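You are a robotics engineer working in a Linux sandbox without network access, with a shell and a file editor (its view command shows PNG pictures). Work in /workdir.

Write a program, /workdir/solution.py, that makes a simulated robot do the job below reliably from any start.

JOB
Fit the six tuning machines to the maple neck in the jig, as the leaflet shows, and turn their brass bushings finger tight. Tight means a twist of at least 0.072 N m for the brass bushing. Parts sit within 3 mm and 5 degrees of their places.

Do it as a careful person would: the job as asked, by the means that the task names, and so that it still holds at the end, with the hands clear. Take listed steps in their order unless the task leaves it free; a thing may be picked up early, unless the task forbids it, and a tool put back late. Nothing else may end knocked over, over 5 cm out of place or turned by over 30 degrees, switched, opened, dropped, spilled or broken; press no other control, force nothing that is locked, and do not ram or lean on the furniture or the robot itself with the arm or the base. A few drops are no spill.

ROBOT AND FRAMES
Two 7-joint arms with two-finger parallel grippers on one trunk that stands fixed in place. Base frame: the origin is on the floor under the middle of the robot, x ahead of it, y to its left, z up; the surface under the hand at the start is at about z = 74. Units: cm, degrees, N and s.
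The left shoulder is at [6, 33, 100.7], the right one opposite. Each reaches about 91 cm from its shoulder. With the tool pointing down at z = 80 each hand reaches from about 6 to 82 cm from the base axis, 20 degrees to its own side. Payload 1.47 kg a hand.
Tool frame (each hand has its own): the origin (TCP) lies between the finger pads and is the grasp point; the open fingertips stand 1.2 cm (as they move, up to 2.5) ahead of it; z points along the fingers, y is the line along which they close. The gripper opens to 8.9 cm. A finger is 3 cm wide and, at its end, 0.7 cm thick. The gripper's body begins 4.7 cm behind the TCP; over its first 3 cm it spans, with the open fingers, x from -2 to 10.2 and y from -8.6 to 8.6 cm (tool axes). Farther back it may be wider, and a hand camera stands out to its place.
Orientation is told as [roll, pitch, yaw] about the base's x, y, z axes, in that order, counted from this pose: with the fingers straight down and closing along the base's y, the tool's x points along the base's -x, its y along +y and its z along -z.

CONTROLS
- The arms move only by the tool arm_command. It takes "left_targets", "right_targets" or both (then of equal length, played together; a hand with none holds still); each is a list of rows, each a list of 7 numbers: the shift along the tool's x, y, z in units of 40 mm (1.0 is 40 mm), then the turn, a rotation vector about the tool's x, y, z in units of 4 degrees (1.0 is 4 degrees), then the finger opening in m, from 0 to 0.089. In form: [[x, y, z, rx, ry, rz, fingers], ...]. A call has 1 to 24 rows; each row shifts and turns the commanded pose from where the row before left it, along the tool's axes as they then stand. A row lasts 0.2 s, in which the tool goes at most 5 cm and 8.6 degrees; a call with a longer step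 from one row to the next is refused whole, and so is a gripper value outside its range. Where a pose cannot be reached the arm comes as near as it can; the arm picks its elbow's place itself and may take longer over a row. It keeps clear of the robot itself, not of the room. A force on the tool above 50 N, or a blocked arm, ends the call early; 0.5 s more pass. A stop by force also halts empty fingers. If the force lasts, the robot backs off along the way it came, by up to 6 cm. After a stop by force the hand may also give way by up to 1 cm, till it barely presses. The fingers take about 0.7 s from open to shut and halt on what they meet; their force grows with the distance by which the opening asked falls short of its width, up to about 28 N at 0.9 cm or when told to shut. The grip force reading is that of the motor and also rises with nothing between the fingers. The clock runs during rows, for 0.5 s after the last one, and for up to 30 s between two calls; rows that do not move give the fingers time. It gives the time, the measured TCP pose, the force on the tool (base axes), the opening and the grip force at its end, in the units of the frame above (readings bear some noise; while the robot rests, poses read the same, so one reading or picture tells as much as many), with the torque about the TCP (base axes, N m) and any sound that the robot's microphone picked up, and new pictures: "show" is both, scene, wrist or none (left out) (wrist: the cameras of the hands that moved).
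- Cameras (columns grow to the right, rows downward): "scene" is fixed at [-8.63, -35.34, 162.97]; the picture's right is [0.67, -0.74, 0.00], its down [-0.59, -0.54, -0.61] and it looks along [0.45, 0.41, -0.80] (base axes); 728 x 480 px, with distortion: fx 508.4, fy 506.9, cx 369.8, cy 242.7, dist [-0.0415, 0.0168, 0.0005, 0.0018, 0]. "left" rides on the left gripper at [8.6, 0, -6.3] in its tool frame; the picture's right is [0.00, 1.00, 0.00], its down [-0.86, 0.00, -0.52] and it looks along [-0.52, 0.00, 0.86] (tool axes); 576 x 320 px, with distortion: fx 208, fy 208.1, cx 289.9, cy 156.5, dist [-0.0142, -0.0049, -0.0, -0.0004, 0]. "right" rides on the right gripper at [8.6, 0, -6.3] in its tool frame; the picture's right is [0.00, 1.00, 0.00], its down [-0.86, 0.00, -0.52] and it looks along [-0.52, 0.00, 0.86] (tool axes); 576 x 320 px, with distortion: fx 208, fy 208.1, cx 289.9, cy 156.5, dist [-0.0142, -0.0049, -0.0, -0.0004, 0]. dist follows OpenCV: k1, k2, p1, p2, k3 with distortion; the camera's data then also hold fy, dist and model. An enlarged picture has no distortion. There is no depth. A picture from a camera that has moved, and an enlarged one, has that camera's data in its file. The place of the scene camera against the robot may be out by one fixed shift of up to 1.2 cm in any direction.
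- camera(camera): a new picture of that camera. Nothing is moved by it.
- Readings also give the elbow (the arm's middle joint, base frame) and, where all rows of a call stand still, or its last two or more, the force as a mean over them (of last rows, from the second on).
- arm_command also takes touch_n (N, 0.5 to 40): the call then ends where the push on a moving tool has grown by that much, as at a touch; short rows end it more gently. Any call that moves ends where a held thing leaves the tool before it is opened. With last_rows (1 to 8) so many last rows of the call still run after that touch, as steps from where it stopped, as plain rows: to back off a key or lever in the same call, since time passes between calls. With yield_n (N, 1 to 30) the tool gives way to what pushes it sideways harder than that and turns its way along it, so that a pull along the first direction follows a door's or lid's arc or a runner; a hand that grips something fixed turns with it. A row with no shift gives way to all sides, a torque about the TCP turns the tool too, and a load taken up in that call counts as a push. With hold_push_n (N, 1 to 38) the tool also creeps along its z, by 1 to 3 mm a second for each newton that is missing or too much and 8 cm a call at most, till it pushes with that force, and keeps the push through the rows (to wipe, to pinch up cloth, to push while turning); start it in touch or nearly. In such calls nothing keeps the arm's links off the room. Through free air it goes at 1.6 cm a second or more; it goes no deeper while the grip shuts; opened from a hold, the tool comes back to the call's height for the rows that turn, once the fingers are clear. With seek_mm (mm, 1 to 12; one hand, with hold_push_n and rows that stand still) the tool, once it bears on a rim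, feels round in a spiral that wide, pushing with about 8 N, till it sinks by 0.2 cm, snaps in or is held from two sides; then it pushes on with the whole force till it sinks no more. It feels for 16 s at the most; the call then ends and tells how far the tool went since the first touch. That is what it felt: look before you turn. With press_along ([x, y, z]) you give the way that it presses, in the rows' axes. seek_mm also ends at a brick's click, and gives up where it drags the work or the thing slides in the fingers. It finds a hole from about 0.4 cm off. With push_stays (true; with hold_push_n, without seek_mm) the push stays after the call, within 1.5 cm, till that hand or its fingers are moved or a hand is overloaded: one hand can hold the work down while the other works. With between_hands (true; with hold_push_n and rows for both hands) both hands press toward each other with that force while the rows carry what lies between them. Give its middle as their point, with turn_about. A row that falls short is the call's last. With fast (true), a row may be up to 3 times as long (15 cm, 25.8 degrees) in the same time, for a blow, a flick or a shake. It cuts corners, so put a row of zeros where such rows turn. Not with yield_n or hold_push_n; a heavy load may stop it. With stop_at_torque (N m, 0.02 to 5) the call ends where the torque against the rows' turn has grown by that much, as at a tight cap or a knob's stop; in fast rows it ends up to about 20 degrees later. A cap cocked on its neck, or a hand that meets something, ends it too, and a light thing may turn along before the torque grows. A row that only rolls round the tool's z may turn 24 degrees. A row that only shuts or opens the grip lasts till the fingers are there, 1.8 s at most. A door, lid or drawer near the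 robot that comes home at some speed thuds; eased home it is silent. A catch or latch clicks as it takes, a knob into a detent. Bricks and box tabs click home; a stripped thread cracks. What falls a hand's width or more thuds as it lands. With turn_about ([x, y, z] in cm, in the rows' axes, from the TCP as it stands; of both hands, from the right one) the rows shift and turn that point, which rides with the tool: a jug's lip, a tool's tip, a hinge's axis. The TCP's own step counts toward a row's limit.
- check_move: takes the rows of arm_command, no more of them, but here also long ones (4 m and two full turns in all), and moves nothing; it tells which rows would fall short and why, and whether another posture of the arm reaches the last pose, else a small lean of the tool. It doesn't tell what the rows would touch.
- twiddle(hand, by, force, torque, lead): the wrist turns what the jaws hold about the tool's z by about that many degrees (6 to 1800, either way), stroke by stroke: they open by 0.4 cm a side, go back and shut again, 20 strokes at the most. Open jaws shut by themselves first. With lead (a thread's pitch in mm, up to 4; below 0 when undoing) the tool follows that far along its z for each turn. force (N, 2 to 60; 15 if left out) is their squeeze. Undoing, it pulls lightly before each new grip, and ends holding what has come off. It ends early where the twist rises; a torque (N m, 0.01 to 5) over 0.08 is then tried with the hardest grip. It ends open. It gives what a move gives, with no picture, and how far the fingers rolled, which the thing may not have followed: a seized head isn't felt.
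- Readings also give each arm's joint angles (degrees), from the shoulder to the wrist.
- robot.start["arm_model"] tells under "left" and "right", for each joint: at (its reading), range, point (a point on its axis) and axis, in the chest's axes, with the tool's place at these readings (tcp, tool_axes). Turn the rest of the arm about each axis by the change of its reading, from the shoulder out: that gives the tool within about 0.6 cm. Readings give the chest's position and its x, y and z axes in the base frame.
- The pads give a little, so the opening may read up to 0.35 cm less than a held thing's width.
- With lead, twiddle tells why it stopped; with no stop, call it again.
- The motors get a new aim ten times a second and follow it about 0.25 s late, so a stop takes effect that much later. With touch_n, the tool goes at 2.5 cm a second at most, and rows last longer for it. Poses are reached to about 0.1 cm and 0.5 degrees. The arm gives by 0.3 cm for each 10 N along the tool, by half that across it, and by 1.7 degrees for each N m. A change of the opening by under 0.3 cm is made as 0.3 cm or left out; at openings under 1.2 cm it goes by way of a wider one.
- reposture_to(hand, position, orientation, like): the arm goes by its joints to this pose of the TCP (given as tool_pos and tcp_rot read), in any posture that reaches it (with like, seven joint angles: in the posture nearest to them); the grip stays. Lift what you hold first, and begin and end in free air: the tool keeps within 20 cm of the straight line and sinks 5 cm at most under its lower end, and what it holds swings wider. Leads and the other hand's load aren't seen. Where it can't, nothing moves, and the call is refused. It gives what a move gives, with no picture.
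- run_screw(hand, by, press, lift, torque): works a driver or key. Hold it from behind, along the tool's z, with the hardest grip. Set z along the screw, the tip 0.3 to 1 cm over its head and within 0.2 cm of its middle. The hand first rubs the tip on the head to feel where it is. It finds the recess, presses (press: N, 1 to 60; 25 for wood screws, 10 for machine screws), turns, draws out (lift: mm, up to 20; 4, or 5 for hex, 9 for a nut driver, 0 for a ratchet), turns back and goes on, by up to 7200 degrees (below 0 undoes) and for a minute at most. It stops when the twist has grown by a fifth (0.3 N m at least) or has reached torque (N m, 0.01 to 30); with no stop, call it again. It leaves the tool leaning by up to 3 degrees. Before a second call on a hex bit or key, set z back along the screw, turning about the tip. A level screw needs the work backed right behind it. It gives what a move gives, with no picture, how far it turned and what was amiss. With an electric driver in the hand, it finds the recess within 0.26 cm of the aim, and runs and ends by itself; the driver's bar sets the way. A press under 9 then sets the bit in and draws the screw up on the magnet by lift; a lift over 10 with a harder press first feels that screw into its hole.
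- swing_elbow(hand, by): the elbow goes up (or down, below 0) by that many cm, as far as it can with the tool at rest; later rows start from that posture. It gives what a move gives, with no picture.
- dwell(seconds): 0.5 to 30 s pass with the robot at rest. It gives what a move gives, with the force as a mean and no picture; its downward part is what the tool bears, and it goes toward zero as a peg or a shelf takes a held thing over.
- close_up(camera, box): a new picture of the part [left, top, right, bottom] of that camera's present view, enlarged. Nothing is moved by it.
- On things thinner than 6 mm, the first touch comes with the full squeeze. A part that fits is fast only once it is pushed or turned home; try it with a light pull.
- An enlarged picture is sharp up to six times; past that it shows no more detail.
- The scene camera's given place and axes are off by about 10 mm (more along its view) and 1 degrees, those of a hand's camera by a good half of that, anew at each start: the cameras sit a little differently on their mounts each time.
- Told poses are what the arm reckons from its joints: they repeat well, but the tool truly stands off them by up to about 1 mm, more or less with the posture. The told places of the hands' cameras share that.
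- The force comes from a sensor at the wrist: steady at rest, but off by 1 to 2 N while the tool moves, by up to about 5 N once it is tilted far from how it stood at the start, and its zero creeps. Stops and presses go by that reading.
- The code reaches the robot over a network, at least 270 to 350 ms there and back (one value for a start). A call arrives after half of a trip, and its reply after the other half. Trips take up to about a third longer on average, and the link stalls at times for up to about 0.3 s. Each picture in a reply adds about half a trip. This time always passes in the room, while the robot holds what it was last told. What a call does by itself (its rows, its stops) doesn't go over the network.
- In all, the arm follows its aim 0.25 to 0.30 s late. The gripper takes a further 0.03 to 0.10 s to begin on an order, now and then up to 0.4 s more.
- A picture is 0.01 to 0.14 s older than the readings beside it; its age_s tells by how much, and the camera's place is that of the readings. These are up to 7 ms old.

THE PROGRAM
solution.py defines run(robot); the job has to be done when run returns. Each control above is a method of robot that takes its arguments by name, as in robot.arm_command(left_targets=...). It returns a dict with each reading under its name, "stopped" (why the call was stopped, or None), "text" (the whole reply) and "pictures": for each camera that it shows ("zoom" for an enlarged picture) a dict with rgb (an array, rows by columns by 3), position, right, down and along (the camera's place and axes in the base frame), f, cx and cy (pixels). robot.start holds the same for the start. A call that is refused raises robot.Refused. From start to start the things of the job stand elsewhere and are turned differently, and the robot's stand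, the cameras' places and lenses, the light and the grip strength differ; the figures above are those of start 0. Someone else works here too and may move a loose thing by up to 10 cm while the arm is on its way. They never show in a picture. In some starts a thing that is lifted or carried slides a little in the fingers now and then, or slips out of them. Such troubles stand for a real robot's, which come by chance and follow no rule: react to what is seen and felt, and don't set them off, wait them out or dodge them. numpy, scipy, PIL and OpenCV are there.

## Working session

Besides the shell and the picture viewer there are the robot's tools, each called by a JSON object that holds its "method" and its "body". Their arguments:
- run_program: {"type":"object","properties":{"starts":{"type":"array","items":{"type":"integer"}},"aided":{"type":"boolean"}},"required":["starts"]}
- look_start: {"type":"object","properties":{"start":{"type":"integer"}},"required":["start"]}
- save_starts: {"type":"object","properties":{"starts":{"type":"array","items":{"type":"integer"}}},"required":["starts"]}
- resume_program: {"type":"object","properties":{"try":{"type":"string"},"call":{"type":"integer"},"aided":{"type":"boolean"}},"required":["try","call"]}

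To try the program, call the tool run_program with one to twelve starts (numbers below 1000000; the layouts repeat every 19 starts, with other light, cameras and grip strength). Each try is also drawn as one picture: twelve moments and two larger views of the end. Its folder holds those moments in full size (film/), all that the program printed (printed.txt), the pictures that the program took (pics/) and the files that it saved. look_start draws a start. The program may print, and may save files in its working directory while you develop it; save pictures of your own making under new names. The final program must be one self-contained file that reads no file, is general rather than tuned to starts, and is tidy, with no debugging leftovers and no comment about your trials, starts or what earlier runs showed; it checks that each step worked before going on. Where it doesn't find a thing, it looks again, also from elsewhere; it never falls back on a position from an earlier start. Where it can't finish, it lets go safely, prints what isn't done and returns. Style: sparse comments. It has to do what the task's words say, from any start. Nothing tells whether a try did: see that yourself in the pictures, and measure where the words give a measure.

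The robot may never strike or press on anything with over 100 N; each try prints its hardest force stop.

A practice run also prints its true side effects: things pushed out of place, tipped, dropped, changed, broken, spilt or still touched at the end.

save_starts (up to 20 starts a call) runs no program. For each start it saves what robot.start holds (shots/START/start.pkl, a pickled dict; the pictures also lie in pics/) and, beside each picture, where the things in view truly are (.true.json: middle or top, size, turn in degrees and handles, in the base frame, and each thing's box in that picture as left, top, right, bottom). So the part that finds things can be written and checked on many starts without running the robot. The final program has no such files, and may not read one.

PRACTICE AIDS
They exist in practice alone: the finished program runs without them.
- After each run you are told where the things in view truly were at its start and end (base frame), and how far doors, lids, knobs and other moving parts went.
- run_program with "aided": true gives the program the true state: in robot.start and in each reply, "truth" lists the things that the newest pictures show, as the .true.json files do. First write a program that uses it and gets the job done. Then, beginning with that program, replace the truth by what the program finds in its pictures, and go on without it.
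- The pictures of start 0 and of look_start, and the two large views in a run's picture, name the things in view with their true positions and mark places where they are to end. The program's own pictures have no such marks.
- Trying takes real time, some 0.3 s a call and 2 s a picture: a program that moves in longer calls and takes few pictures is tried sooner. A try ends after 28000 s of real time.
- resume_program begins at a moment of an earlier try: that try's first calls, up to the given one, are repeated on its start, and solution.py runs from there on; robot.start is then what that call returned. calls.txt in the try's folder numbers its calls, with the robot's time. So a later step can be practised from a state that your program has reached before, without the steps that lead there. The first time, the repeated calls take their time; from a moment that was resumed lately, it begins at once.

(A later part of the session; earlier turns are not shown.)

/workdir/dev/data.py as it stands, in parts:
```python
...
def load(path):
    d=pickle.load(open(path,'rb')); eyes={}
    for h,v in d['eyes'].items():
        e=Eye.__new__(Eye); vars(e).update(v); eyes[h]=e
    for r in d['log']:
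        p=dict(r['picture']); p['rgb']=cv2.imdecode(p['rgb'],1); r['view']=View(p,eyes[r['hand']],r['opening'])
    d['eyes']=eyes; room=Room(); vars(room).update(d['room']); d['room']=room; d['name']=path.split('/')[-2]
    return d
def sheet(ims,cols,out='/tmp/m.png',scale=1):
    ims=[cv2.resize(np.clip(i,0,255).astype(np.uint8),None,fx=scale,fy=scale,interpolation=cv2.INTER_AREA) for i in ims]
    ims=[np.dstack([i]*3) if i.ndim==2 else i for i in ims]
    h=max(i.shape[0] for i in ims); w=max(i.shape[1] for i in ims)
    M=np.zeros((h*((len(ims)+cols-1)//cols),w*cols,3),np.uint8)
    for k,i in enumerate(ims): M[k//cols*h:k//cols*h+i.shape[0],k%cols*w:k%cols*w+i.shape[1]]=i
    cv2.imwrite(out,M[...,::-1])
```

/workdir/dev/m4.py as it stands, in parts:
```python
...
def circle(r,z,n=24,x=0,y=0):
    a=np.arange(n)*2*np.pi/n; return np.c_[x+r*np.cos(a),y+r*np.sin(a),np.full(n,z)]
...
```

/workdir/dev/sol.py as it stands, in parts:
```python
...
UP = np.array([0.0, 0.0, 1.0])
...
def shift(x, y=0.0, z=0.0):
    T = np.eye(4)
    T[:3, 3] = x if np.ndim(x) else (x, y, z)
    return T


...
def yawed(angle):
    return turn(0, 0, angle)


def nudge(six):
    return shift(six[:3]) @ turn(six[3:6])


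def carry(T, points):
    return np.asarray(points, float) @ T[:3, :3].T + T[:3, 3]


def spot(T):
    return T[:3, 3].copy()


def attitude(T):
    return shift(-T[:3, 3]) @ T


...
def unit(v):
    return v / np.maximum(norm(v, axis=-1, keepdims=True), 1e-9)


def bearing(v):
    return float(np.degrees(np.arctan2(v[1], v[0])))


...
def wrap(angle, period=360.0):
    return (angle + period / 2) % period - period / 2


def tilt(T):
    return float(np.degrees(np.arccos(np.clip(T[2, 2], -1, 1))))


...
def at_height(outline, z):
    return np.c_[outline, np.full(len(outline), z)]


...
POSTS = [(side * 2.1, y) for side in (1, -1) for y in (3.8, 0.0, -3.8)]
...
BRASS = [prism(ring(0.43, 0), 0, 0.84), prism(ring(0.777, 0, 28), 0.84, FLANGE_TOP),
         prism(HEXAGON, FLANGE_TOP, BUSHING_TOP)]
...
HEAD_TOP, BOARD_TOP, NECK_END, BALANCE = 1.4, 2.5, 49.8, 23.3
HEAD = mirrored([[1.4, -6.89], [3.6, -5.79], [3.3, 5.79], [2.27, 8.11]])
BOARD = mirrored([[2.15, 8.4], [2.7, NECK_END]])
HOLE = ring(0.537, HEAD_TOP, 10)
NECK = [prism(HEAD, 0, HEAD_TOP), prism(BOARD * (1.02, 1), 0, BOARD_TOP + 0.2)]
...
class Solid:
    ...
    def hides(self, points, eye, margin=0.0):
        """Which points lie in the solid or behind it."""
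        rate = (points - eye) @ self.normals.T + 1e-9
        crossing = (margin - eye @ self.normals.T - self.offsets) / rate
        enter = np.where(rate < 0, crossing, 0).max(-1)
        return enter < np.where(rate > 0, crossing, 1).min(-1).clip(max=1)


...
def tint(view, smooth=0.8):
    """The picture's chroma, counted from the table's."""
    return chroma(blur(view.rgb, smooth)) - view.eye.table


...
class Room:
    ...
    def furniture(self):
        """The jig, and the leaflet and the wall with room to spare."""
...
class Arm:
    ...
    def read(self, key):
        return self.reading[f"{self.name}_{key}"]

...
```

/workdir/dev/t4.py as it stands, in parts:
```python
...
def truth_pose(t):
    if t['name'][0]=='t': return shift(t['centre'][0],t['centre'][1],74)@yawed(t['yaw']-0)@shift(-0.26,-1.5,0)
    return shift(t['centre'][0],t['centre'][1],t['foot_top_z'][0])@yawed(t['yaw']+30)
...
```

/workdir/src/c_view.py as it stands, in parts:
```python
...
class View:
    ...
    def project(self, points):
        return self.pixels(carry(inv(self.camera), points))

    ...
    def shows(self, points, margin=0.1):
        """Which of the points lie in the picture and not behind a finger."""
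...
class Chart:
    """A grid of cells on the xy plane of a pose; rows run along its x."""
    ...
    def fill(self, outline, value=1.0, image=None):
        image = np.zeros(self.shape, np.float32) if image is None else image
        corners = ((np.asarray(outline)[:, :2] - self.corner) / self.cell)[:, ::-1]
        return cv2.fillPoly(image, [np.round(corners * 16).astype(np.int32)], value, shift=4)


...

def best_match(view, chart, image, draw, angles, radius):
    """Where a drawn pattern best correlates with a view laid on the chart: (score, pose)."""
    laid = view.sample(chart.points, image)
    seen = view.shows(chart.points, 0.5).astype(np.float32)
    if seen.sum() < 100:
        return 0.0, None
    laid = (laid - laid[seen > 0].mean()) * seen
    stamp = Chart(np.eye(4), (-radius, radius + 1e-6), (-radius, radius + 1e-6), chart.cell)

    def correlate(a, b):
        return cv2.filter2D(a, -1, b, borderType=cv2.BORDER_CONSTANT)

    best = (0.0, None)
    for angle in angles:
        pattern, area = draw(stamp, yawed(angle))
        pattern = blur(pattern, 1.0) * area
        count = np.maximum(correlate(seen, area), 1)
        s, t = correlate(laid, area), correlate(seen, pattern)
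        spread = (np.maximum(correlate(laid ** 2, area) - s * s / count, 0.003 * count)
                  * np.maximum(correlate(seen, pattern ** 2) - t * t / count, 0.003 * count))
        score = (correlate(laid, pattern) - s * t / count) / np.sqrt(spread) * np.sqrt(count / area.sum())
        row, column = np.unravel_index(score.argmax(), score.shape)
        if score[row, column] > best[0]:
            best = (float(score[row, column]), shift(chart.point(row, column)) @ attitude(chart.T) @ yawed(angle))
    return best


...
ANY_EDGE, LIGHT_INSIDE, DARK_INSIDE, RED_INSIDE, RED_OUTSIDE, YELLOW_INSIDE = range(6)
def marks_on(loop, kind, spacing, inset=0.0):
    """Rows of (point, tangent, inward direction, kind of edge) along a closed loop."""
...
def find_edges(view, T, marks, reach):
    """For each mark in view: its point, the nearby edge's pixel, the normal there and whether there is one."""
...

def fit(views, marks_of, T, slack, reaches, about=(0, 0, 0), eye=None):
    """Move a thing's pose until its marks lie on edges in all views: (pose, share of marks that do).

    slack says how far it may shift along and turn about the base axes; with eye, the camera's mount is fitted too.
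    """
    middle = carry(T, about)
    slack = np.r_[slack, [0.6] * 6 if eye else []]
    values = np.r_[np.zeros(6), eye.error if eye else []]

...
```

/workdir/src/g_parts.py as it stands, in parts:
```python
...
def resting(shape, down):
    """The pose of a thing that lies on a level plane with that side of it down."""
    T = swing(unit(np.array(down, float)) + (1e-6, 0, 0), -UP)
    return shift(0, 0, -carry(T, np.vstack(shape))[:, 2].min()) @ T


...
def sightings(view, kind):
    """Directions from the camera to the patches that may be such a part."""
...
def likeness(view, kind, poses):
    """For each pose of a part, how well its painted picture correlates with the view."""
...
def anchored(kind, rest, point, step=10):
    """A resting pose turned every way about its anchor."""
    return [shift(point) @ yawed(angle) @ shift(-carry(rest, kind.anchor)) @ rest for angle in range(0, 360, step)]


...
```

```bash
cd /workdir && cat src/g_parts.py src/j_job.py dev/build.sh dev/spy.py dev/c1.py dev/data.py dev/t4.py
```

```text
# ---------------------------------------------------------------- finding the small parts

def resting(shape, down):
    """The pose of a thing that lies on a level plane with that side of it down."""
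    T = swing(unit(np.array(down, float)) + (1e-6, 0, 0), -UP)
    return shift(0, 0, -carry(T, np.vstack(shape))[:, 2].min()) @ T


def outline_marks(shape, index, eye, kind, spacing):
    """Marks on the outline of one of a thing's solids, where the others leave it free."""
    marks = marks_on(silhouette(shape[index], eye), kind, spacing)
    for other in shape[:index] + shape[index + 1:]:
        marks = marks[~covered(marks[:, :3], other, eye)]
    return marks


class Tuner:
    name = "tuning machine"
    shape = [KEY] + CHROME
    anchor, radius, seed_size = KEY.mean(0), 5.2, (0.42, 1.2, 5.5)
    sides = [(1, 0, 0), (-1, 0, 0), (0, -1, 0), (0, -1, 0.25), (1, -0.2, 0.27), (-1, 0.15, 0.27), (0, 0.8, 0.8)]
    rests = [np.eye(4)] + [resting([KEY] + CHROME, side) for side in sides]

    @staticmethod
    def signal(view):
        return np.clip(tint(view)[..., 0], 0, 0.5)

    @staticmethod
    def seeds(view):
        tints, light = tint(view), blur(view.rgb[..., 1], 1.0)
        table = np.median(light[like_table(tints)]) if like_table(tints).any() else 60
        return (tints[..., 0] > 0.3) & (tints[..., 1] < 0.15) & (light > 1.1 * table)

    @staticmethod
    def paint(T):
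        """Chrome shows the table on its sides."""
        case, post, stem = (carry(T, solid) for solid in CHROME)
        top = case[case[:, 2] > case[:, 2].max() - 0.6]
        return [(case, 0.25), (stem, 0.7), (top, 0.9), (carry(T, KEY), 1.0), (post, 0.45)]

    @staticmethod
    def marks(eye):
        marks = [outline_marks(Tuner.shape, 0, eye, LIGHT_INSIDE, 0.16)]
        if eye[2] > POST_TOP + 3:
            face = marks_on(at_height(CASE, 1.2), ANY_EDGE, 0.25, 0.08)
            marks += [face[~covered(face[:, :3], CHROME[1], eye, 0.15)], marks_on(ring(0.205, POST_TOP), ANY_EDGE, 0.08)]
        else:
            marks += [outline_marks(Tuner.shape, k, eye, ANY_EDGE, 0.25) for k in (1, 2)]
        return np.vstack(marks)


class Bushing:
    name = "bushing"
    shape = BRASS
    anchor, radius, seed_size = np.array([0, 0, 0.92]), 1.5, (0.3, 0.7, 3.8)
    rests = [resting(BRASS, side) for side in ((0, 0, -1), (0, 0, 1), (0, -1, -0.41), (0, -1, 0.35))]

    @staticmethod
    def signal(view):
        return np.clip(tint(view)[..., 1], 0.2, 0.7)

    @staticmethod
    def seeds(view):
        return ndimage.binary_fill_holes(tint(view)[..., 1] > 0.47)

    @staticmethod
    def paint(T):
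        return [(carry(T, solid), 1.0) for solid in BRASS]

    @staticmethod
    def marks(eye):
        marks = [outline_marks(BRASS, k, eye, YELLOW_INSIDE, 0.09) for k in range(3)]
        rise = unit(eye)[2]
        if abs(rise) > 0.35:
            marks.append(marks_on(ring(0.31, BUSHING_TOP if rise > 0 else 0), ANY_EDGE, 0.08))
            marks.append(marks_on(HEXAGON if rise > 0 else ring(0.43, 0), ANY_EDGE, 0.12, 0.06 if rise > 0 else 0))
        return np.vstack(marks)


class Part:
    """A small part at a known pose."""

    def __init__(self, kind, pose, score=0.0):
        self.kind, self.score, self.tries = kind, score, 0
        self.put(pose)

    def put(self, pose):
        self.pose, self.solids = pose, solids_of(self.kind.shape, pose)
        self.anchor = carry(pose, self.kind.anchor)


def sightings(view, kind):
    """Directions from the camera to the patches that may be such a part."""
    core, least, most = kind.seed_size
    eye = spot(view.camera)
    scale = view.picture["f"] / (eye[2] - TABLE - 1) * abs(view.camera[2, 2])
    disc = cv2.getStructuringElement(cv2.MORPH_ELLIPSE, (int(core * scale) * 2 + 1,) * 2)
    _, _, stats, middles = cv2.connectedComponentsWithStats(
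        cv2.morphologyEx(kind.seeds(view).astype(np.uint8), cv2.MORPH_OPEN, disc))
    rays = []
    for area, middle in zip(stats[1:, 4], middles[1:]):
        ray = view.ray(middle)
        point = level_point(eye, ray, TABLE + 1)
        if ray[2] < -0.3 and least < area / view.scale(point) ** 2 * (ray @ view.camera[:3, 2]) < most and view.shows(point, 0.5):
            rays.append(ray)
    return rays


def level_point(eye, ray, z):
    return eye + ray * (z - eye[2]) / ray[2]


def likeness(view, kind, poses):
    """For each pose of a part, how well its painted picture correlates with the view."""
    middle = carry(poses[0], kind.anchor)
    look = swing(UP, unit(spot(view.camera) - middle))
    chart = Chart(shift(middle) @ look, (-kind.radius, kind.radius), (-kind.radius, kind.radius), kind.radius / 32)
    laid, seen = view.sample(chart.points, kind.signal(view)), view.shows(chart.points, 0.2)
    distance = norm(spot(view.camera) - middle)
    scores = []
    for T in poses:
        pattern = np.zeros(chart.shape, np.float32)
        for solid, tone in kind.paint(T):
            local = carry(inv(chart.T), solid)
            flat = (local[:, :2] * distance / (distance - local[:, 2:])).astype(np.float32)
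            chart.fill(cv2.convexHull(flat)[:, 0], tone, pattern)
        near = (cv2.dilate(pattern, np.ones((9, 9))) > 0) & seen
        a, b = blur(pattern, 0.7)[near], laid[near]
        scores.append(np.corrcoef(a, b)[0, 1] if len(a) > 50 and a.std() * b.std() > 1e-6 else 0.0)
    return np.array(scores)


def anchored(kind, rest, point, step=10):
    """A resting pose turned every way about its anchor."""
    return [shift(point) @ yawed(angle) @ shift(-carry(rest, kind.anchor)) @ rest for angle in range(0, 360, step)]


def spot_parts(view, kind, room):
    """Parts that a view suggests, taken to stand upright on the table."""
    eye, parts = spot(view.camera), []
    screens = solids_of(LEAFLET, room.leaflet) + (room.neck.solids if room.neck and kind is Tuner else [])
    for ray in sightings(view, kind):
        point = level_point(eye, ray, room.jig[2, 3] + kind.anchor[2])
        if room.on_table(point, 0.5) and not any(solid.hides(point, eye, 0.3) for solid in screens):
            poses = anchored(kind, kind.rests[0], point, 10 if kind is Tuner else 360)
            scores = likeness(view, kind, poses)
            parts.append(Part(kind, poses[scores.argmax()], scores.max()))
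    kept = []
    for part in sorted(parts, key=lambda part: -part.score):
        if part.score > 0.45 and not any(solid.distance(part.anchor) < 0.7 for other in kept for solid in other.solids):
            kept.append(part)
    return kept


# ---------------------------------------------------------------- the job

class Job:
    def __init__(self, robot):
        self.robot, self.room = robot, Room()
        self.left, self.right = Arm(robot, "left", self.room), Arm(robot, "right", self.room)
        self.arms = (self.left, self.right)

    def use(self, arm):
        """Get the other arm out of the way."""
        (self.right if arm is self.left else self.left).park()
        return arm

    def find_the_jig(self):
        views = [View(self.robot.start["pictures"][arm.name], arm.eye, arm.opening) for arm in self.arms]
        for x in (38, 50, 30, None):
            score, jig = max((find_jig(view, (52, 0), 36) for view in views), key=lambda found: found[0])
            if score > 0.45:
                return jig, views
            if x is None:
                raise Trouble("the jig is nowhere to be seen")
            views = []
            for arm in self.arms:
                arm.move(raised(arm.pose, TABLE + 34), tool_pose((x, 18 * arm.side, TABLE + 34), 20 * arm.side, 15))
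                views.append(arm.snap())

    def map_room(self, views):
        room = self.room
        room.edges = find_table(views, room.jig)
        score, leaflet = find_leaflet(views, room.jig)
        if score < 5:
            raise Trouble("the leaflet is nowhere to be seen")
        room.leaflet, _ = fit(views, lambda eye: SHEET_MARKS, leaflet, [1, 1, 0.01, 0.01, 0.01, 3], [1.0, 0.6])

    def calibrate(self, arm):
        """Find the true place of a hand's camera from views of the jig from several sides."""
        jig, views = self.room.jig, []
        middle = carry(jig, (0, 0, PLATE_TOP))
        for yaw, pitch in ((0, 14), (90, 22), (90, -14), (-90, -8), (-90, 14)):
            views.append(arm.look(middle, 22, yaw * arm.side, pitch, 30))
        for reaches in ([1.2, 0.8, 0.5, 0.3, 0.15, 0.1], [1.8, 1.2, 0.8, 0.5, 0.5, 0.3, 0.15, 0.1]):
            arm.eye.error = np.zeros(6)
            found, share = fit(views, jig_marks, jig, [2, 2, 1, 0.5, 0.5, 3], reaches, eye=arm.eye)
            if share > 0.7:
                arm.jig = found
                self.room.jig = shift(spot(found)) @ yawed(bearing(found[:3, 0]))
                return views
        raise Trouble(f"the {arm.name} camera could not be calibrated on the jig")

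    def get_bearings(self):
        self.room.jig, views = self.find_the_jig()
        for view in views:
            view.eye.table = table_colour(view, self.room.jig)
        self.map_room(views)
        for arm in self.arms:
            self.use(arm).opening = 2.2
            arm.straighten(limit=0)
            self.calibrate(arm)
            views.append(arm.look(carry(self.room.jig, (-2, 28 * arm.side + 10, 0)), 40, 0, 12, 200))
        self.map_room(views)


#!/bin/bash
# usage: build.sh [extra dev files appended]
cd /workdir; cat src/*.py > dev/sol.py; cat dev/sol.py "$@" > solution.py
_note=Arm.note
def note_spy(self,reply,aim=None):
    r=_note(self,reply,aim)
    extra=[l for l in reply['text'].split('\n') if not l.startswith(('left_','right_','chest','clock'))]
    miss=norm(spot(aim)-spot(self.pose)) if aim is not None else 0
    with open('moves.txt','a') as f: print('%.0f'%reply['clock'],self.name[0],spot(self.pose).round(2),tool_angles(self.pose).round(1),'u %.0f'%self.wrist(self.pose),'J',np.round(self.read('joint angles')).astype(int),'el',np.round(self.read('elbow')).astype(int),'w',self.read('grip_width'),'F',self.read('ft_force'),'miss %.2f'%miss,extra or '',file=f)
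    return r
Arm.note=note_spy
import pickle, time
LOG=[]
def keep(tag, view, **extra):
    p=dict(view.picture); p['rgb']=cv2.imencode('.png',p['rgb'])[1]
    LOG.append(dict(tag=tag, picture=p, hand=view.eye.name, opening=view.opening, **extra))
def run(robot):
    job=Job(robot); t0=time.time()
    for a in job.arms: a.eye.name=a.name
    snap=Arm.snap; state={'tag':'cal'}
    def spy(self,*a,**k):
        v=snap(self,*a,**k); keep(state['tag'],v,point=a[0] if a else None); return v
    Arm.snap=spy
    truth={}
    def learn(r):
        for t in r.get('truth',[]):
            if not any(u['name']==t['name'] and norm(np.array(u['centre'])-t['centre'])<0.3 for u in truth.values()): truth[len(truth)]=t
    learn(robot.start)
    try:
        job.get_bearings()
        room=job.room
        for a in job.arms: print(a.name,a.eye.error.round(2),spot(a.jig).round(2),rotvec(a.jig).round(2),a.eye.table)
        print('edges',np.round(room.edges,1),'leaflet',spot(room.leaflet).round(1),bearing(room.leaflet[:3,0]),job.right.reading['clock'],time.time()-t0)
        arm=job.use(job.right); state['tag']='tile'
        for yaw,pitch in ((-90,8),):
          for Y,Xs in ((-42,(18,0,-16)),(-26,(-16,0,18)),(-12,(18,0,-16)),(4,(-14,)),(22,(-14,))):
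            for X in Xs:
                try: arm.look(carry(room.jig,(X,Y,0)),27,yaw if Y<0 else 0,pitch,36)
                except Trouble as e: print('tile',X,Y,e)
                learn(robot.camera(camera='right')) if X==0 else None
        things=list(truth.values())
        bush=sorted([t for t in things if t['name']=='brass bushing'],key=lambda t:-t['tilt']-10*(t['centre'][2]>75.3)-t['centre'][1]/100)
        tun=[t for t in things if t['name']=='tuning machine']
        rng=np.random.default_rng(int(abs(room.jig[0,3]*1000)))
        for t in bush[:3]+tun[:2]:
            state['tag']='close'; P=np.array(t['centre'],float); P[2]-=0 if t in bush else 0.7
            for pitch in (rng.uniform(5,25),-5):
                try:
                    arm.look(P,19,rng.uniform(-180,180),pitch,9 if t in bush else 13); LOG[-1]['thing']=t
                except Trouble as e: print('close',t['centre'],e)
        arm=job.use(job.left); state['tag']='neck'
        n=[t for t in things if t['name']=='maple neck'][0]
        N=shift(n['centre'][0],n['centre'][1],74)@yawed(n['yaw']+90)@shift(0,-21.45,0)
        for Y,d,w in ((22,42,200),(0,24,30),(23,24,30),(46,24,30)):
            try: arm.look(carry(N,(0,Y,2)),d,30,15,w)
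            except Trouble as e: print('neck',Y,e)
        learn(robot.camera(camera='left'))
    finally:
        Arm.snap=snap
        print('clock',job.left.reading['clock'],'real',time.time()-t0,len(LOG))
        pickle.dump(dict(log=LOG,truth=list(truth.values()),eyes={a.name:dict(vars(a.eye)) for a in job.arms},jigs={a.name:getattr(a,'jig',None) for a in job.arms},room={k:getattr(job.room,k) for k in('jig','leaflet','edges')}),open('data.pkl','wb'))
from sol import *
import pickle,glob,time,sys
def load(path):
    d=pickle.load(open(path,'rb')); eyes={}
    for h,v in d['eyes'].items():
        e=Eye.__new__(Eye); vars(e).update(v); eyes[h]=e
    for r in d['log']:
        p=dict(r['picture']); p['rgb']=cv2.imdecode(p['rgb'],1); r['view']=View(p,eyes[r['hand']],r['opening'])
    d['eyes']=eyes; room=Room(); vars(room).update(d['room']); d['room']=room; d['name']=path.split('/')[-2]
    return d
def sheet(ims,cols,out='/tmp/m.png',scale=1):
    ims=[cv2.resize(np.clip(i,0,255).astype(np.uint8),None,fx=scale,fy=scale,interpolation=cv2.INTER_AREA) for i in ims]
    ims=[np.dstack([i]*3) if i.ndim==2 else i for i in ims]
    h=max(i.shape[0] for i in ims); w=max(i.shape[1] for i in ims)
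    M=np.zeros((h*((len(ims)+cols-1)//cols),w*cols,3),np.uint8)
    for k,i in enumerate(ims): M[k//cols*h:k//cols*h+i.shape[0],k%cols*w:k%cols*w+i.shape[1]]=i
    cv2.imwrite(out,M[...,::-1])
from data import *
def truth_pose(t):
    if t['name'][0]=='t': return shift(t['centre'][0],t['centre'][1],74)@yawed(t['yaw']-0)@shift(-0.26,-1.5,0)
    return shift(t['centre'][0],t['centre'][1],t['foot_top_z'][0])@yawed(t['yaw']+30)
if __name__=='__main__':
  bad=[]; stats={'t':[],'b':[]}
  for p in sorted(glob.glob('/workdir/runs/01[346]*/data.pkl')):
    d=load(p); tiles=[r['view'] for r in d['log'] if r['tag']=='tile']
    if not tiles: continue
    t0=time.time(); out=[]
    for kind,c in ((Tuner,'t'),(Bushing,'b')):
        tr=[t for t in d['truth'] if t['name'][:2] in(('tu',) if c=='t' else ('br',))]
        A=np.array([carry(truth_pose(t),kind.anchor) for t in tr]); hits=np.zeros(len(tr),int); fp=[]; miss=0
        for v in tiles:
            ps=spot_parts(v,kind,d['room']); got=set()
            for q in ps:
                e=norm((A-q.anchor)[:,:2],axis=1); k=e.argmin()
                dy=abs(wrap(bearing(q.pose[:3,0])-tr[k]['yaw'])) if c=='t' else 0
                if e[k]<1.3 and dy<25: hits[k]+=1; got.add(k); stats[c].append((q.score,e[k],dy))
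                else: fp.append(round(q.score,2)); bad.append(('F%s %.2f'%(c,q.score),v,q.anchor))
            for k in range(len(tr)):
                ringp=A[k]+ring(1.3 if c=='b' else 1.6,0,8)
                if k not in got and v.shows(ringp,0.5).all() and not any(s.hides(A[k],spot(v.camera)) for s in d['room'].furniture()): miss+=1; bad.append(('M'+c,v,A[k]))
        out.append(f'{c} hits {hits} miss {miss} fp {fp}')
    print(d['name'],*out,'%.1fs'%(time.time()-t0))
  for c in stats: a=np.array(stats[c]); print(c,np.percentile(a,[1,5,50,95,99],axis=0).round(2).T.tolist())
  ims=[]
  for tag,v,P in bad[:96]:
    u=v.project(P); im=cv2.getRectSubPix(v.rgb,(150,150),(float(u[0]),float(u[1]))).astype(np.uint8); cv2.putText(im,tag,(2,12),0,0.45,(0,255,0),1); cv2.circle(im,(75,75),2,(0,255,0),-1); ims.append(im)
  sheet(ims,12)
```

```bash
cd /workdir/dev && cat > /tmp/v1.py <<'E'
import sys; sys.path.insert(0,'/workdir/dev')
from data import *
ims=[]
for p in sorted(glob.glob('/workdir/runs/01[346]*/data.pkl'))[2:14:4]:
    d=load(p); print(d['name'],[ (t['name'],t['centre'],t['yaw']) for t in d['truth'] if t['name'][0] not in 'tb'])
    vs=[r['view'] for r in d['log'] if r['tag']=='neck']
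    ims+=[v.rgb for v in vs][:4]
    print([v.rgb.shape for v in vs])
sheet(ims,4,scale=0.7)
E
python /tmp/v1.py; ls ../runs/007*/ ../runs/007*/pics | head -60; nproc
```

```text
013_start18 [('maple neck', [35.5, 22.3, 75.4], 81.0), ('leaflet', [66.7, 11.0, 87.3], -85.0), ('small peg board', [32.3, -15.2, 74.9], -103.0)]
[(320, 576, 3), (320, 576, 3), (320, 576, 3), (320, 576, 3)]
014_start18 [('maple neck', [35.5, 22.3, 75.4], 81.0), ('leaflet', [66.7, 11.0, 87.3], -85.0), ('small peg board', [32.3, -15.2, 74.9], -103.0)]
[(320, 576, 3), (320, 576, 3), (320, 576, 3), (320, 576, 3)]
016_start100 [('maple neck', [33.4, 26.3, 75.4], -85.0), ('small peg board', [33.7, -10.4, 74.9], -90.0), ('leaflet', [68.9, 14.3, 87.3], -93.0)]
[(320, 576, 3), (320, 576, 3), (320, 576, 3), (320, 576, 3)]
../runs/007_start0/:
a0.pkl
a0.png
a1.pkl
a1.png
a2.pkl
a2.png
a3.pkl
a3.png
a4.pkl
a4.png
a5.pkl
a5.png
b0.pkl
b0.png
b1.pkl
b1.png
b2.pkl
b2.png
b3.pkl
b3.png
b4.pkl
b4.png
b5.pkl
b5.png
c0.pkl
c0.png
c1.pkl
c1.png
c2.pkl
c2.png
c3.pkl
c3.png
c4.pkl
c4.png
c5.pkl
c5.png
calls.txt
d0.pkl
d0.png
d1.pkl
d1.png
d2.pkl
d2.png
d3.pkl
d3.png
d4.pkl
d4.png
d5.pkl
d5.png
end.pkl
end.png
film
film.png
pics
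printed.txt
solution.py

../runs/007_start0/pics:
000_left.json
2
```

View /tmp/m.png

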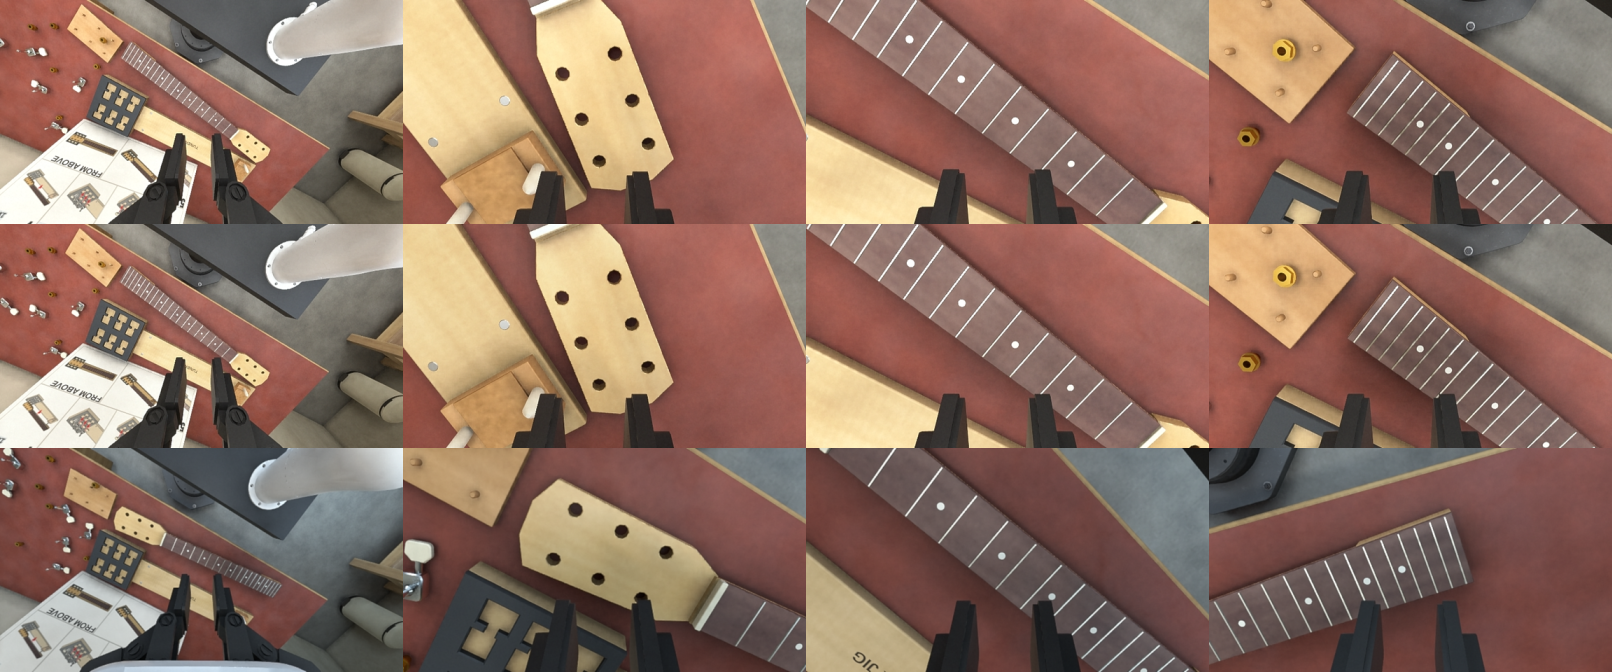

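```bash
cd /workdir/dev && cat > /tmp/v2.py <<'E'
import sys; sys.path.insert(0,'/workdir/dev')
from data import *
ims=[]
for p in sorted(glob.glob('/workdir/runs/01[346]*/data.pkl')):
    d=load(p); J=inv(d['room'].jig)
    print(d['name'],spot(d['room'].jig).round(1),'leaf',carry(J,spot(d['room'].leaflet)).round(0)[:2],len([t for t in d['truth'] if t['name'][0]=='t']),len([t for t in d['truth'] if t['name'][0]=='b']),[(t['centre'],t['tilt'],t['yaw']) for t in d['truth'] if t['name'][0]=='b' and (t['tilt']>5 or t['centre'][2]>75.2)])
    for r in d['log']:
        if r['tag']=='close' and 'thing' in r and r['thing']['name'][0]=='b' and r['thing']['tilt']>5: ims.append(r['view'].rgb)
for n in ('a1','b1','c1','d1'):
    ims.append(cv2.imread(f'/workdir/runs/007_start0/{n}.png')[...,::-1])
print([i.shape for i in ims]); print(d['truth'][0])
sheet(ims,4,scale=0.7)
E
python /tmp/v2.py
```

```text
013_start0 [43.5  3.2 73.9] leaf [10. 20.] 6 6 []
013_start1 [53.5 13.2 74.1] leaf [ 9. 14.] 7 6 [([45.5, 24.2, 74.7], 180, -14.0)]
013_start18 [48.5 -1.9 74.1] leaf [ 9. 12.] 7 6 [([32.3, -12.1, 75.7], 0, 169.0)]
013_start3 [63.6  3.2 74. ] leaf [11. 12.] 6 6 [([55.5, -23.0, 74.6], 71, -14.0)]
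014_start0 [43.5  3.1 74.1] leaf [11. 20.] 6 6 []
014_start17 [53.5  3.2 74.1] leaf [ 9. 12.] 6 6 [([32.8, -4.6, 74.7], 180, 69.0), ([34.3, -14.7, 75.7], 0, 110.0)]
014_start18 [48.5 -1.9 74.1] leaf [ 9. 12.] 6 6 [([32.3, -12.1, 75.7], 0, 169.0)]
014_start2 [48.5  8.2 74.1] leaf [11. 10.] 6 6 [([37.4, -5.5, 75.7], 0, -46.0)]
014_start3 [63.6  3.2 74.1] leaf [11. 13.] 6 6 [([55.5, -23.0, 74.6], 71, -14.0)]
014_start6 [43.8 -6.6 74. ] leaf [ 9. 12.] 6 6 [([26.3, -24.0, 75.7], 0, -108.0)]
016_start100 [48.5  3.2 74.1] leaf [11. 12.] 6 6 [([30.3, -9.0, 75.7], 0, 97.0)]
016_start101 [43.5 -6.8 74.1] leaf [ 9. 12.] 6 6 [([26.3, -24.0, 75.7], 0, -108.0)]
016_start102 [48.5 13.3 74.2] leaf [10.  8.] 6 6 []
016_start103 [48.5 13.1 74. ] leaf [10. 15.] 6 6 []
016_start104 [43.4 13.2 74.1] leaf [12. 10.] 6 6 []
016_start105 [53.5 -1.8 74.1] leaf [10. 13.] 6 6 []
016_start106 [48.5 -1.8 74.1] leaf [10. 10.] 6 6 []
016_start107 [58.5 -1.8 74.1] leaf [ 8. 18.] 6 6 []
016_start109 [53.5  8.2 74.1] leaf [10.  5.] 7 6 []
016_start110 [48.5  3.1 74.1] leaf [9. 8.] 6 6 [([30.2, -19.6, 75.7], 0, -105.0), ([33.4, -15.3, 75.7], 0, -25.0)]
016_start111 [48.5 -1.8 74.1] leaf [10. 13.] 6 6 [([32.6, -27.2, 75.7], 0, -95.0)]
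016_start99 [58.5  3.2 74.1] leaf [10.  7.] 6 6 []
[(320, 576, 3), (320, 576, 3), (320, 576, 3), (320, 576, 3), (320, 576, 3), (320, 576, 3), (320, 576, 3), (320, 576, 3), (320, 576, 3), (320, 576, 3)]
{'name': 'maple neck', 'centre': [41.9, 26.7, 75.4], 'size': [56.7, 7.2, 2.8], 'yaw': -93.0, 'tilt': 0, 'foot_top_z': [74.0, 76.8]}
```

View /tmp/m.png

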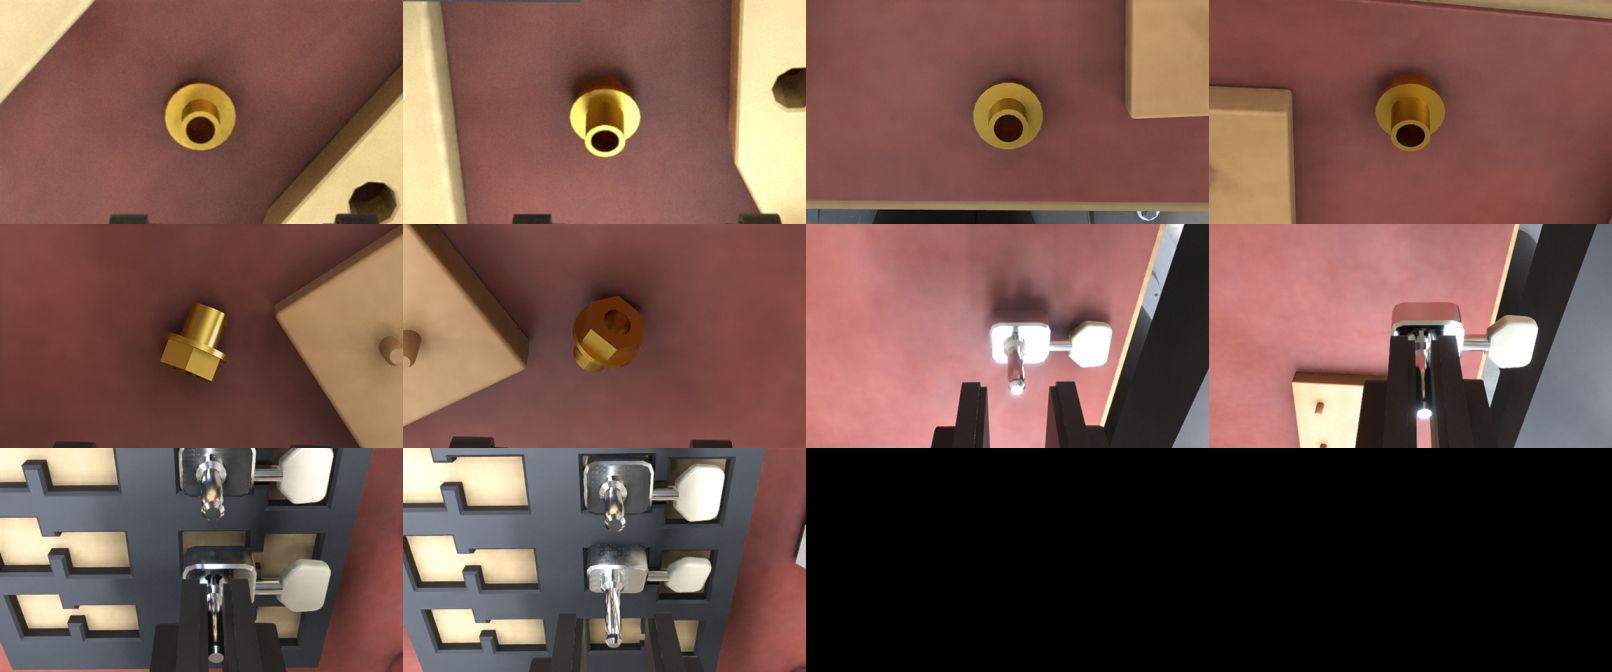

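```bash
cd /workdir && python - <<'E'
import re
s=open('src/c_view.py').read()
old=s[s.index('def fit(views'):]
new='''def fit(views, marks_of, T, slack, reaches, about=(0, 0, 0), eye=None, axes=np.eye(4), screens=()):
    """Move a thing's pose until its marks lie on edges in all views: (pose, share of marks that do).

    slack says how far it may shift along and turn about the axes; with eye, the camera's mount is fitted too.
    """
    pivot = shift(carry(T, about)) @ attitude(axes)
    relative = inv(pivot) @ T
    slack = np.r_[slack, [0.6] * 6 if eye else []]
    values = np.r_[np.zeros(6), eye.error if eye else []]

    def moved(x):
        return pivot @ nudge(x) @ relative

    def edges(view, pose, reach):
        camera = spot(view.camera)
        marks = marks_of(carry(inv(pose), camera))
        for solid in screens:
            marks = marks[~solid.hides(carry(pose, marks[:, :3]), camera, solid.margin)]
        return find_edges(view, pose, marks, reach)

    def misses(x, found):
        pose = moved(x)
        if eye:
            eye.error = x[6:]
        return np.concatenate([((view.project(carry(pose, points)) - edge) * normal).sum(1)[ok]
                               for view, (points, edge, normal, ok) in zip(views, found)])

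    share = 0.0
    scale = np.mean([view.scale(spot(pivot)) for view in views])
    for reach in reaches:
        found = [edges(view, moved(values), reach) for view in views]
        for _ in range(4):
            miss = misses(values, found)
            if len(miss) < 12:
                return T, 0.0
            weight = 1 / (1 + (miss / max(0.5, reach * scale / 3)) ** 2)
            slopes = np.stack([(misses(values + 1e-3 * step, found) - miss) / 1e-3 for step in np.eye(len(values))], 1)
            weighted = slopes.T * weight / max(1.0, reach * scale / 3) ** 2
            values = values - np.linalg.solve(weighted @ slopes + np.diag(1 / slack ** 2),
                                              weighted @ miss + values / slack ** 2)
        share = (abs(misses(values, found)) < max(1.0, 0.04 * scale)).sum() / sum(len(f[3]) for f in found)
    return moved(values), float(share)


'''
open('src/c_view.py','w').write(s.replace(old,new))
E
cat > src/g_neck.py <<'E'
# ---------------------------------------------------------------- finding the neck

HOLE_MARKS = np.vstack([marks_on(HOLE + (x, y, 0), DARK_INSIDE, 0.3) for x, y in POSTS])
HEAD_MARKS = marks_on(at_height(HEAD, HEAD_TOP - 0.05), LIGHT_INSIDE, 0.3, 0.4)
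HEAD_MARKS = HEAD_MARKS[HEAD_MARKS[:, 1] < 7.5]
BOARD_MARKS = marks_on(at_height(BOARD, BOARD_TOP), ANY_EDGE, 0.5, 0.4)
BOARD_MARKS = BOARD_MARKS[BOARD_MARKS[:, 1] > 9]


class Neck:
    name = "neck"
    shape = NECK
    anchor = np.array([0, BALANCE, BOARD_TOP])

    @staticmethod
    def marks(eye):
        """The head's outline counts only where no side wall shows below it."""
        back = ((eye - HEAD_MARKS[:, :3]) * HEAD_MARKS[:, 6:9]).sum(1) > 0
        return np.vstack([HOLE_MARKS, HEAD_MARKS[back], BOARD_MARKS])


def draw_neck(stamp, T):
    def outline(points):
        return carry(T @ shift(0, -21.5, 0), at_height(points, 0))

    pattern = stamp.fill(outline(BOARD), 0.6, stamp.fill(outline(HEAD)))
    return pattern, cv2.dilate((pattern > 0).astype(np.float32), np.ones((7, 7)))


def find_neck(view, room):
    """Where the neck lies on the table, if it is in view: (score, pose)."""
    near, far, right, left = room.edges
    chart = Chart(room.jig @ shift(0, 0, 2), (near - 4, far), (right, left), 0.5)
    tints = np.clip(tint(view)[..., 0], 0, 0.6)
    score, T = best_match(view, chart, tints, draw_neck, np.arange(0, 360, 4), 31, room.furniture())
    return score, None if T is None else T @ shift(0, -21.5, -2)


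E
python - <<'E'
s=open('/workdir/src/c_view.py').read()
s=s.replace('''def best_match(view, chart, image, draw, angles, radius):''','''def best_match(view, chart, image, draw, angles, radius, screens=()):''')
s=s.replace('''    seen = view.shows(chart.points, 0.5).astype(np.float32)
''','''    seen = view.shows(chart.points, 0.5).astype(np.float32)
    for solid in screens:
        seen[solid.hides(chart.points - 1.5 * UP, spot(view.camera), 0.3)] = 0
''')
open('/workdir/src/c_view.py','w').write(s)
s=open('/workdir/src/g_parts.py').read()
s+='''def meeting(views, kind, point):
    """Where the views' sightings nearest to the point cross."""
    weights, sums = 0.01 * np.eye(3), 0.01 * point
    for view in views:
        eye = spot(view.camera)
        ray = min(sightings(view, kind), key=lambda ray: norm(np.cross(ray, point - eye)), default=None)
        if ray is not None and norm(np.cross(ray, point - eye)) < 2.5:
            across = np.eye(3) - np.outer(ray, ray)
            weights, sums = weights + across, sums + across @ eye
    return np.linalg.solve(weights, sums)


def identify(views, kind, point):
    """The way a part lies near that point, from two or more views: (pose, how well it fits)."""
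    point = meeting(views, kind, point)
    best = (None, 0.0)
    for rest in kind.rests:
        poses = anchored(kind, rest, point)
        pose = poses[sum(likeness(view, kind, poses) for view in views).argmax()]
        for spin in kind.spins:
            found, share = fit(views, kind.marks, pose @ yawed(spin), [0.5, 0.5, 0.5, 2, 2, 12],
                               [0.35, 0.25, 0.15, 0.1, 0.06], kind.anchor)
            if share > best[1]:
                best = (found, share)
        if best[1] > kind.sure:
            break
    return best


'''
s=s.replace('''    sides = [(1''','''    spins, sure = (0,), 2
    sides = [(1''').replace('''    rests = [resting(BRASS''','''    spins, sure = (0, 20, 40), 2
    rests = [resting(BRASS''')
open('/workdir/src/g_parts.py','w').write(s)
E
dev/build.sh; cat > dev/t5.py <<'E'
from data import *
from t4 import truth_pose
def pairs(d):
    c=[r for r in d['log'] if r['tag']=='close' and 'thing' in r]
    for a,b in zip(c,c[1:]):
        if a['thing'] is b['thing']: yield a['thing'],[a['view'],b['view']]
def draw(v,kind,T,size=200,span=None):
    im=v.rgb.astype(np.uint8).copy(); m=kind.marks(carry(inv(T),spot(v.camera))); P=carry(T,m[:,:3]); P=P[v.shows(P)]
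    for u in v.project(P): cv2.circle(im,(int(u[0]*16),int(u[1]*16)),14,(0,255,0),-1,cv2.LINE_AA,4)
    u=v.project(carry(T,kind.anchor if kind is Bushing else (0.2,1.6,1.2))); s=int((span or (3 if kind is Bushing else 7))*v.scale(spot(T)))
    return cv2.resize(cv2.getRectSubPix(im,(s,s),(float(u[0]),float(u[1]))),(size,size))
if __name__=='__main__':
  ims=[]; c=sys.argv[1]; kind=Tuner if c=='t' else Bushing
  for p in sorted(glob.glob('/workdir/runs/01[346]*/data.pkl'))[::int(sys.argv[2])]:
    d=load(p)
    for t,vs in pairs(d):
        if t['name'][0]!=c: continue
        T0=truth_pose(t); t0=time.time(); P=carry(T0,kind.anchor) if t['tilt']<5 else np.array(t['centre'],float)
        rests=kind.rests; out=[]
        for r in rests:
            kind.rests=[r]; out.append(identify(vs,kind,P+[0.2,-0.2,0]))
        kind.rests=rests
        T,s=max(out,key=lambda o:o[1])
        if T is None: print(d['name'],'none'); continue
        ang=np.degrees(np.arccos(unit(spot(vs[0].camera)-P)@unit(spot(vs[1].camera)-P)))
        print(d['name'],t['tilt'],'ang %.0f'%ang,np.round([o[1] for o in out],2),'tilt %.0f'%tilt(T),'foot %.2f'%(carry(T,np.vstack(kind.shape))[:,2].min()-d['room'].jig[2,3]),(spot(T)-spot(T0))[:2].round(2),'dyaw %.1f'%wrap(bearing(T[:3,0])-bearing(T0[:3,0]),360 if c=='t' else 60),'%.1fs'%(time.time()-t0))
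        ims+=[draw(v,kind,T) for v in vs]
  sheet(ims[:48],8)
E
cd dev; python t5.py b 2
```

```text
Traceback (most recent call last):
  File "/workdir/dev/t5.py", line 21, in <module>
    kind.rests=[r]; out.append(identify(vs,kind,P+[0.2,-0.2,0]))
                               ~~~~~~~~^^^^^^^^^^^^^^^^^^^^^^^^
  File "/workdir/dev/sol.py", line 1008, in identify
    found, share = fit(views, kind.marks, pose @ yawed(spin), [0.5, 0.5, 0.5, 2, 2, 12],
                   ~~~^^^^^^^^^^^^^^^^^^^^^^^^^^^^^^^^^^^^^^^^^^^^^^^^^^^^^^^^^^^^^^^^^^
  File "/workdir/dev/sol.py", line 429, in fit
    found = [edges(view, moved(values), reach) for view in views]
             ~~~~~^^^^^^^^^^^^^^^^^^^^^^^^^^^^
  File "/workdir/dev/sol.py", line 414, in edges
    marks = marks_of(carry(inv(pose), camera))
  File "/workdir/dev/sol.py", line 905, in marks
    marks = [outline_marks(BRASS, k, eye, YELLOW_INSIDE, 0.09) for k in range(3)]
             ~~~~~~~~~~~~~^^^^^^^^^^^^^^^^^^^^^^^^^^^^^^^^^^^^
  File "/workdir/dev/sol.py", line 844, in outline_marks
    marks = marks[~covered(marks[:, :3], other, eye)]
                   ~~~~~~~^^^^^^^^^^^^^^^^^^^^^^^^^^
  File "/workdir/dev/sol.py", line 360, in covered
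    hull = cv2.convexHull(flat[:len(solid)])
cv2.error: OpenCV(4.12.0) /io/opencv/modules/imgproc/src/convhull.cpp:143: error: (-215:Assertion failed) total >= 0 && (depth == CV_32F || depth == CV_32S) in function 'convexHull'
```

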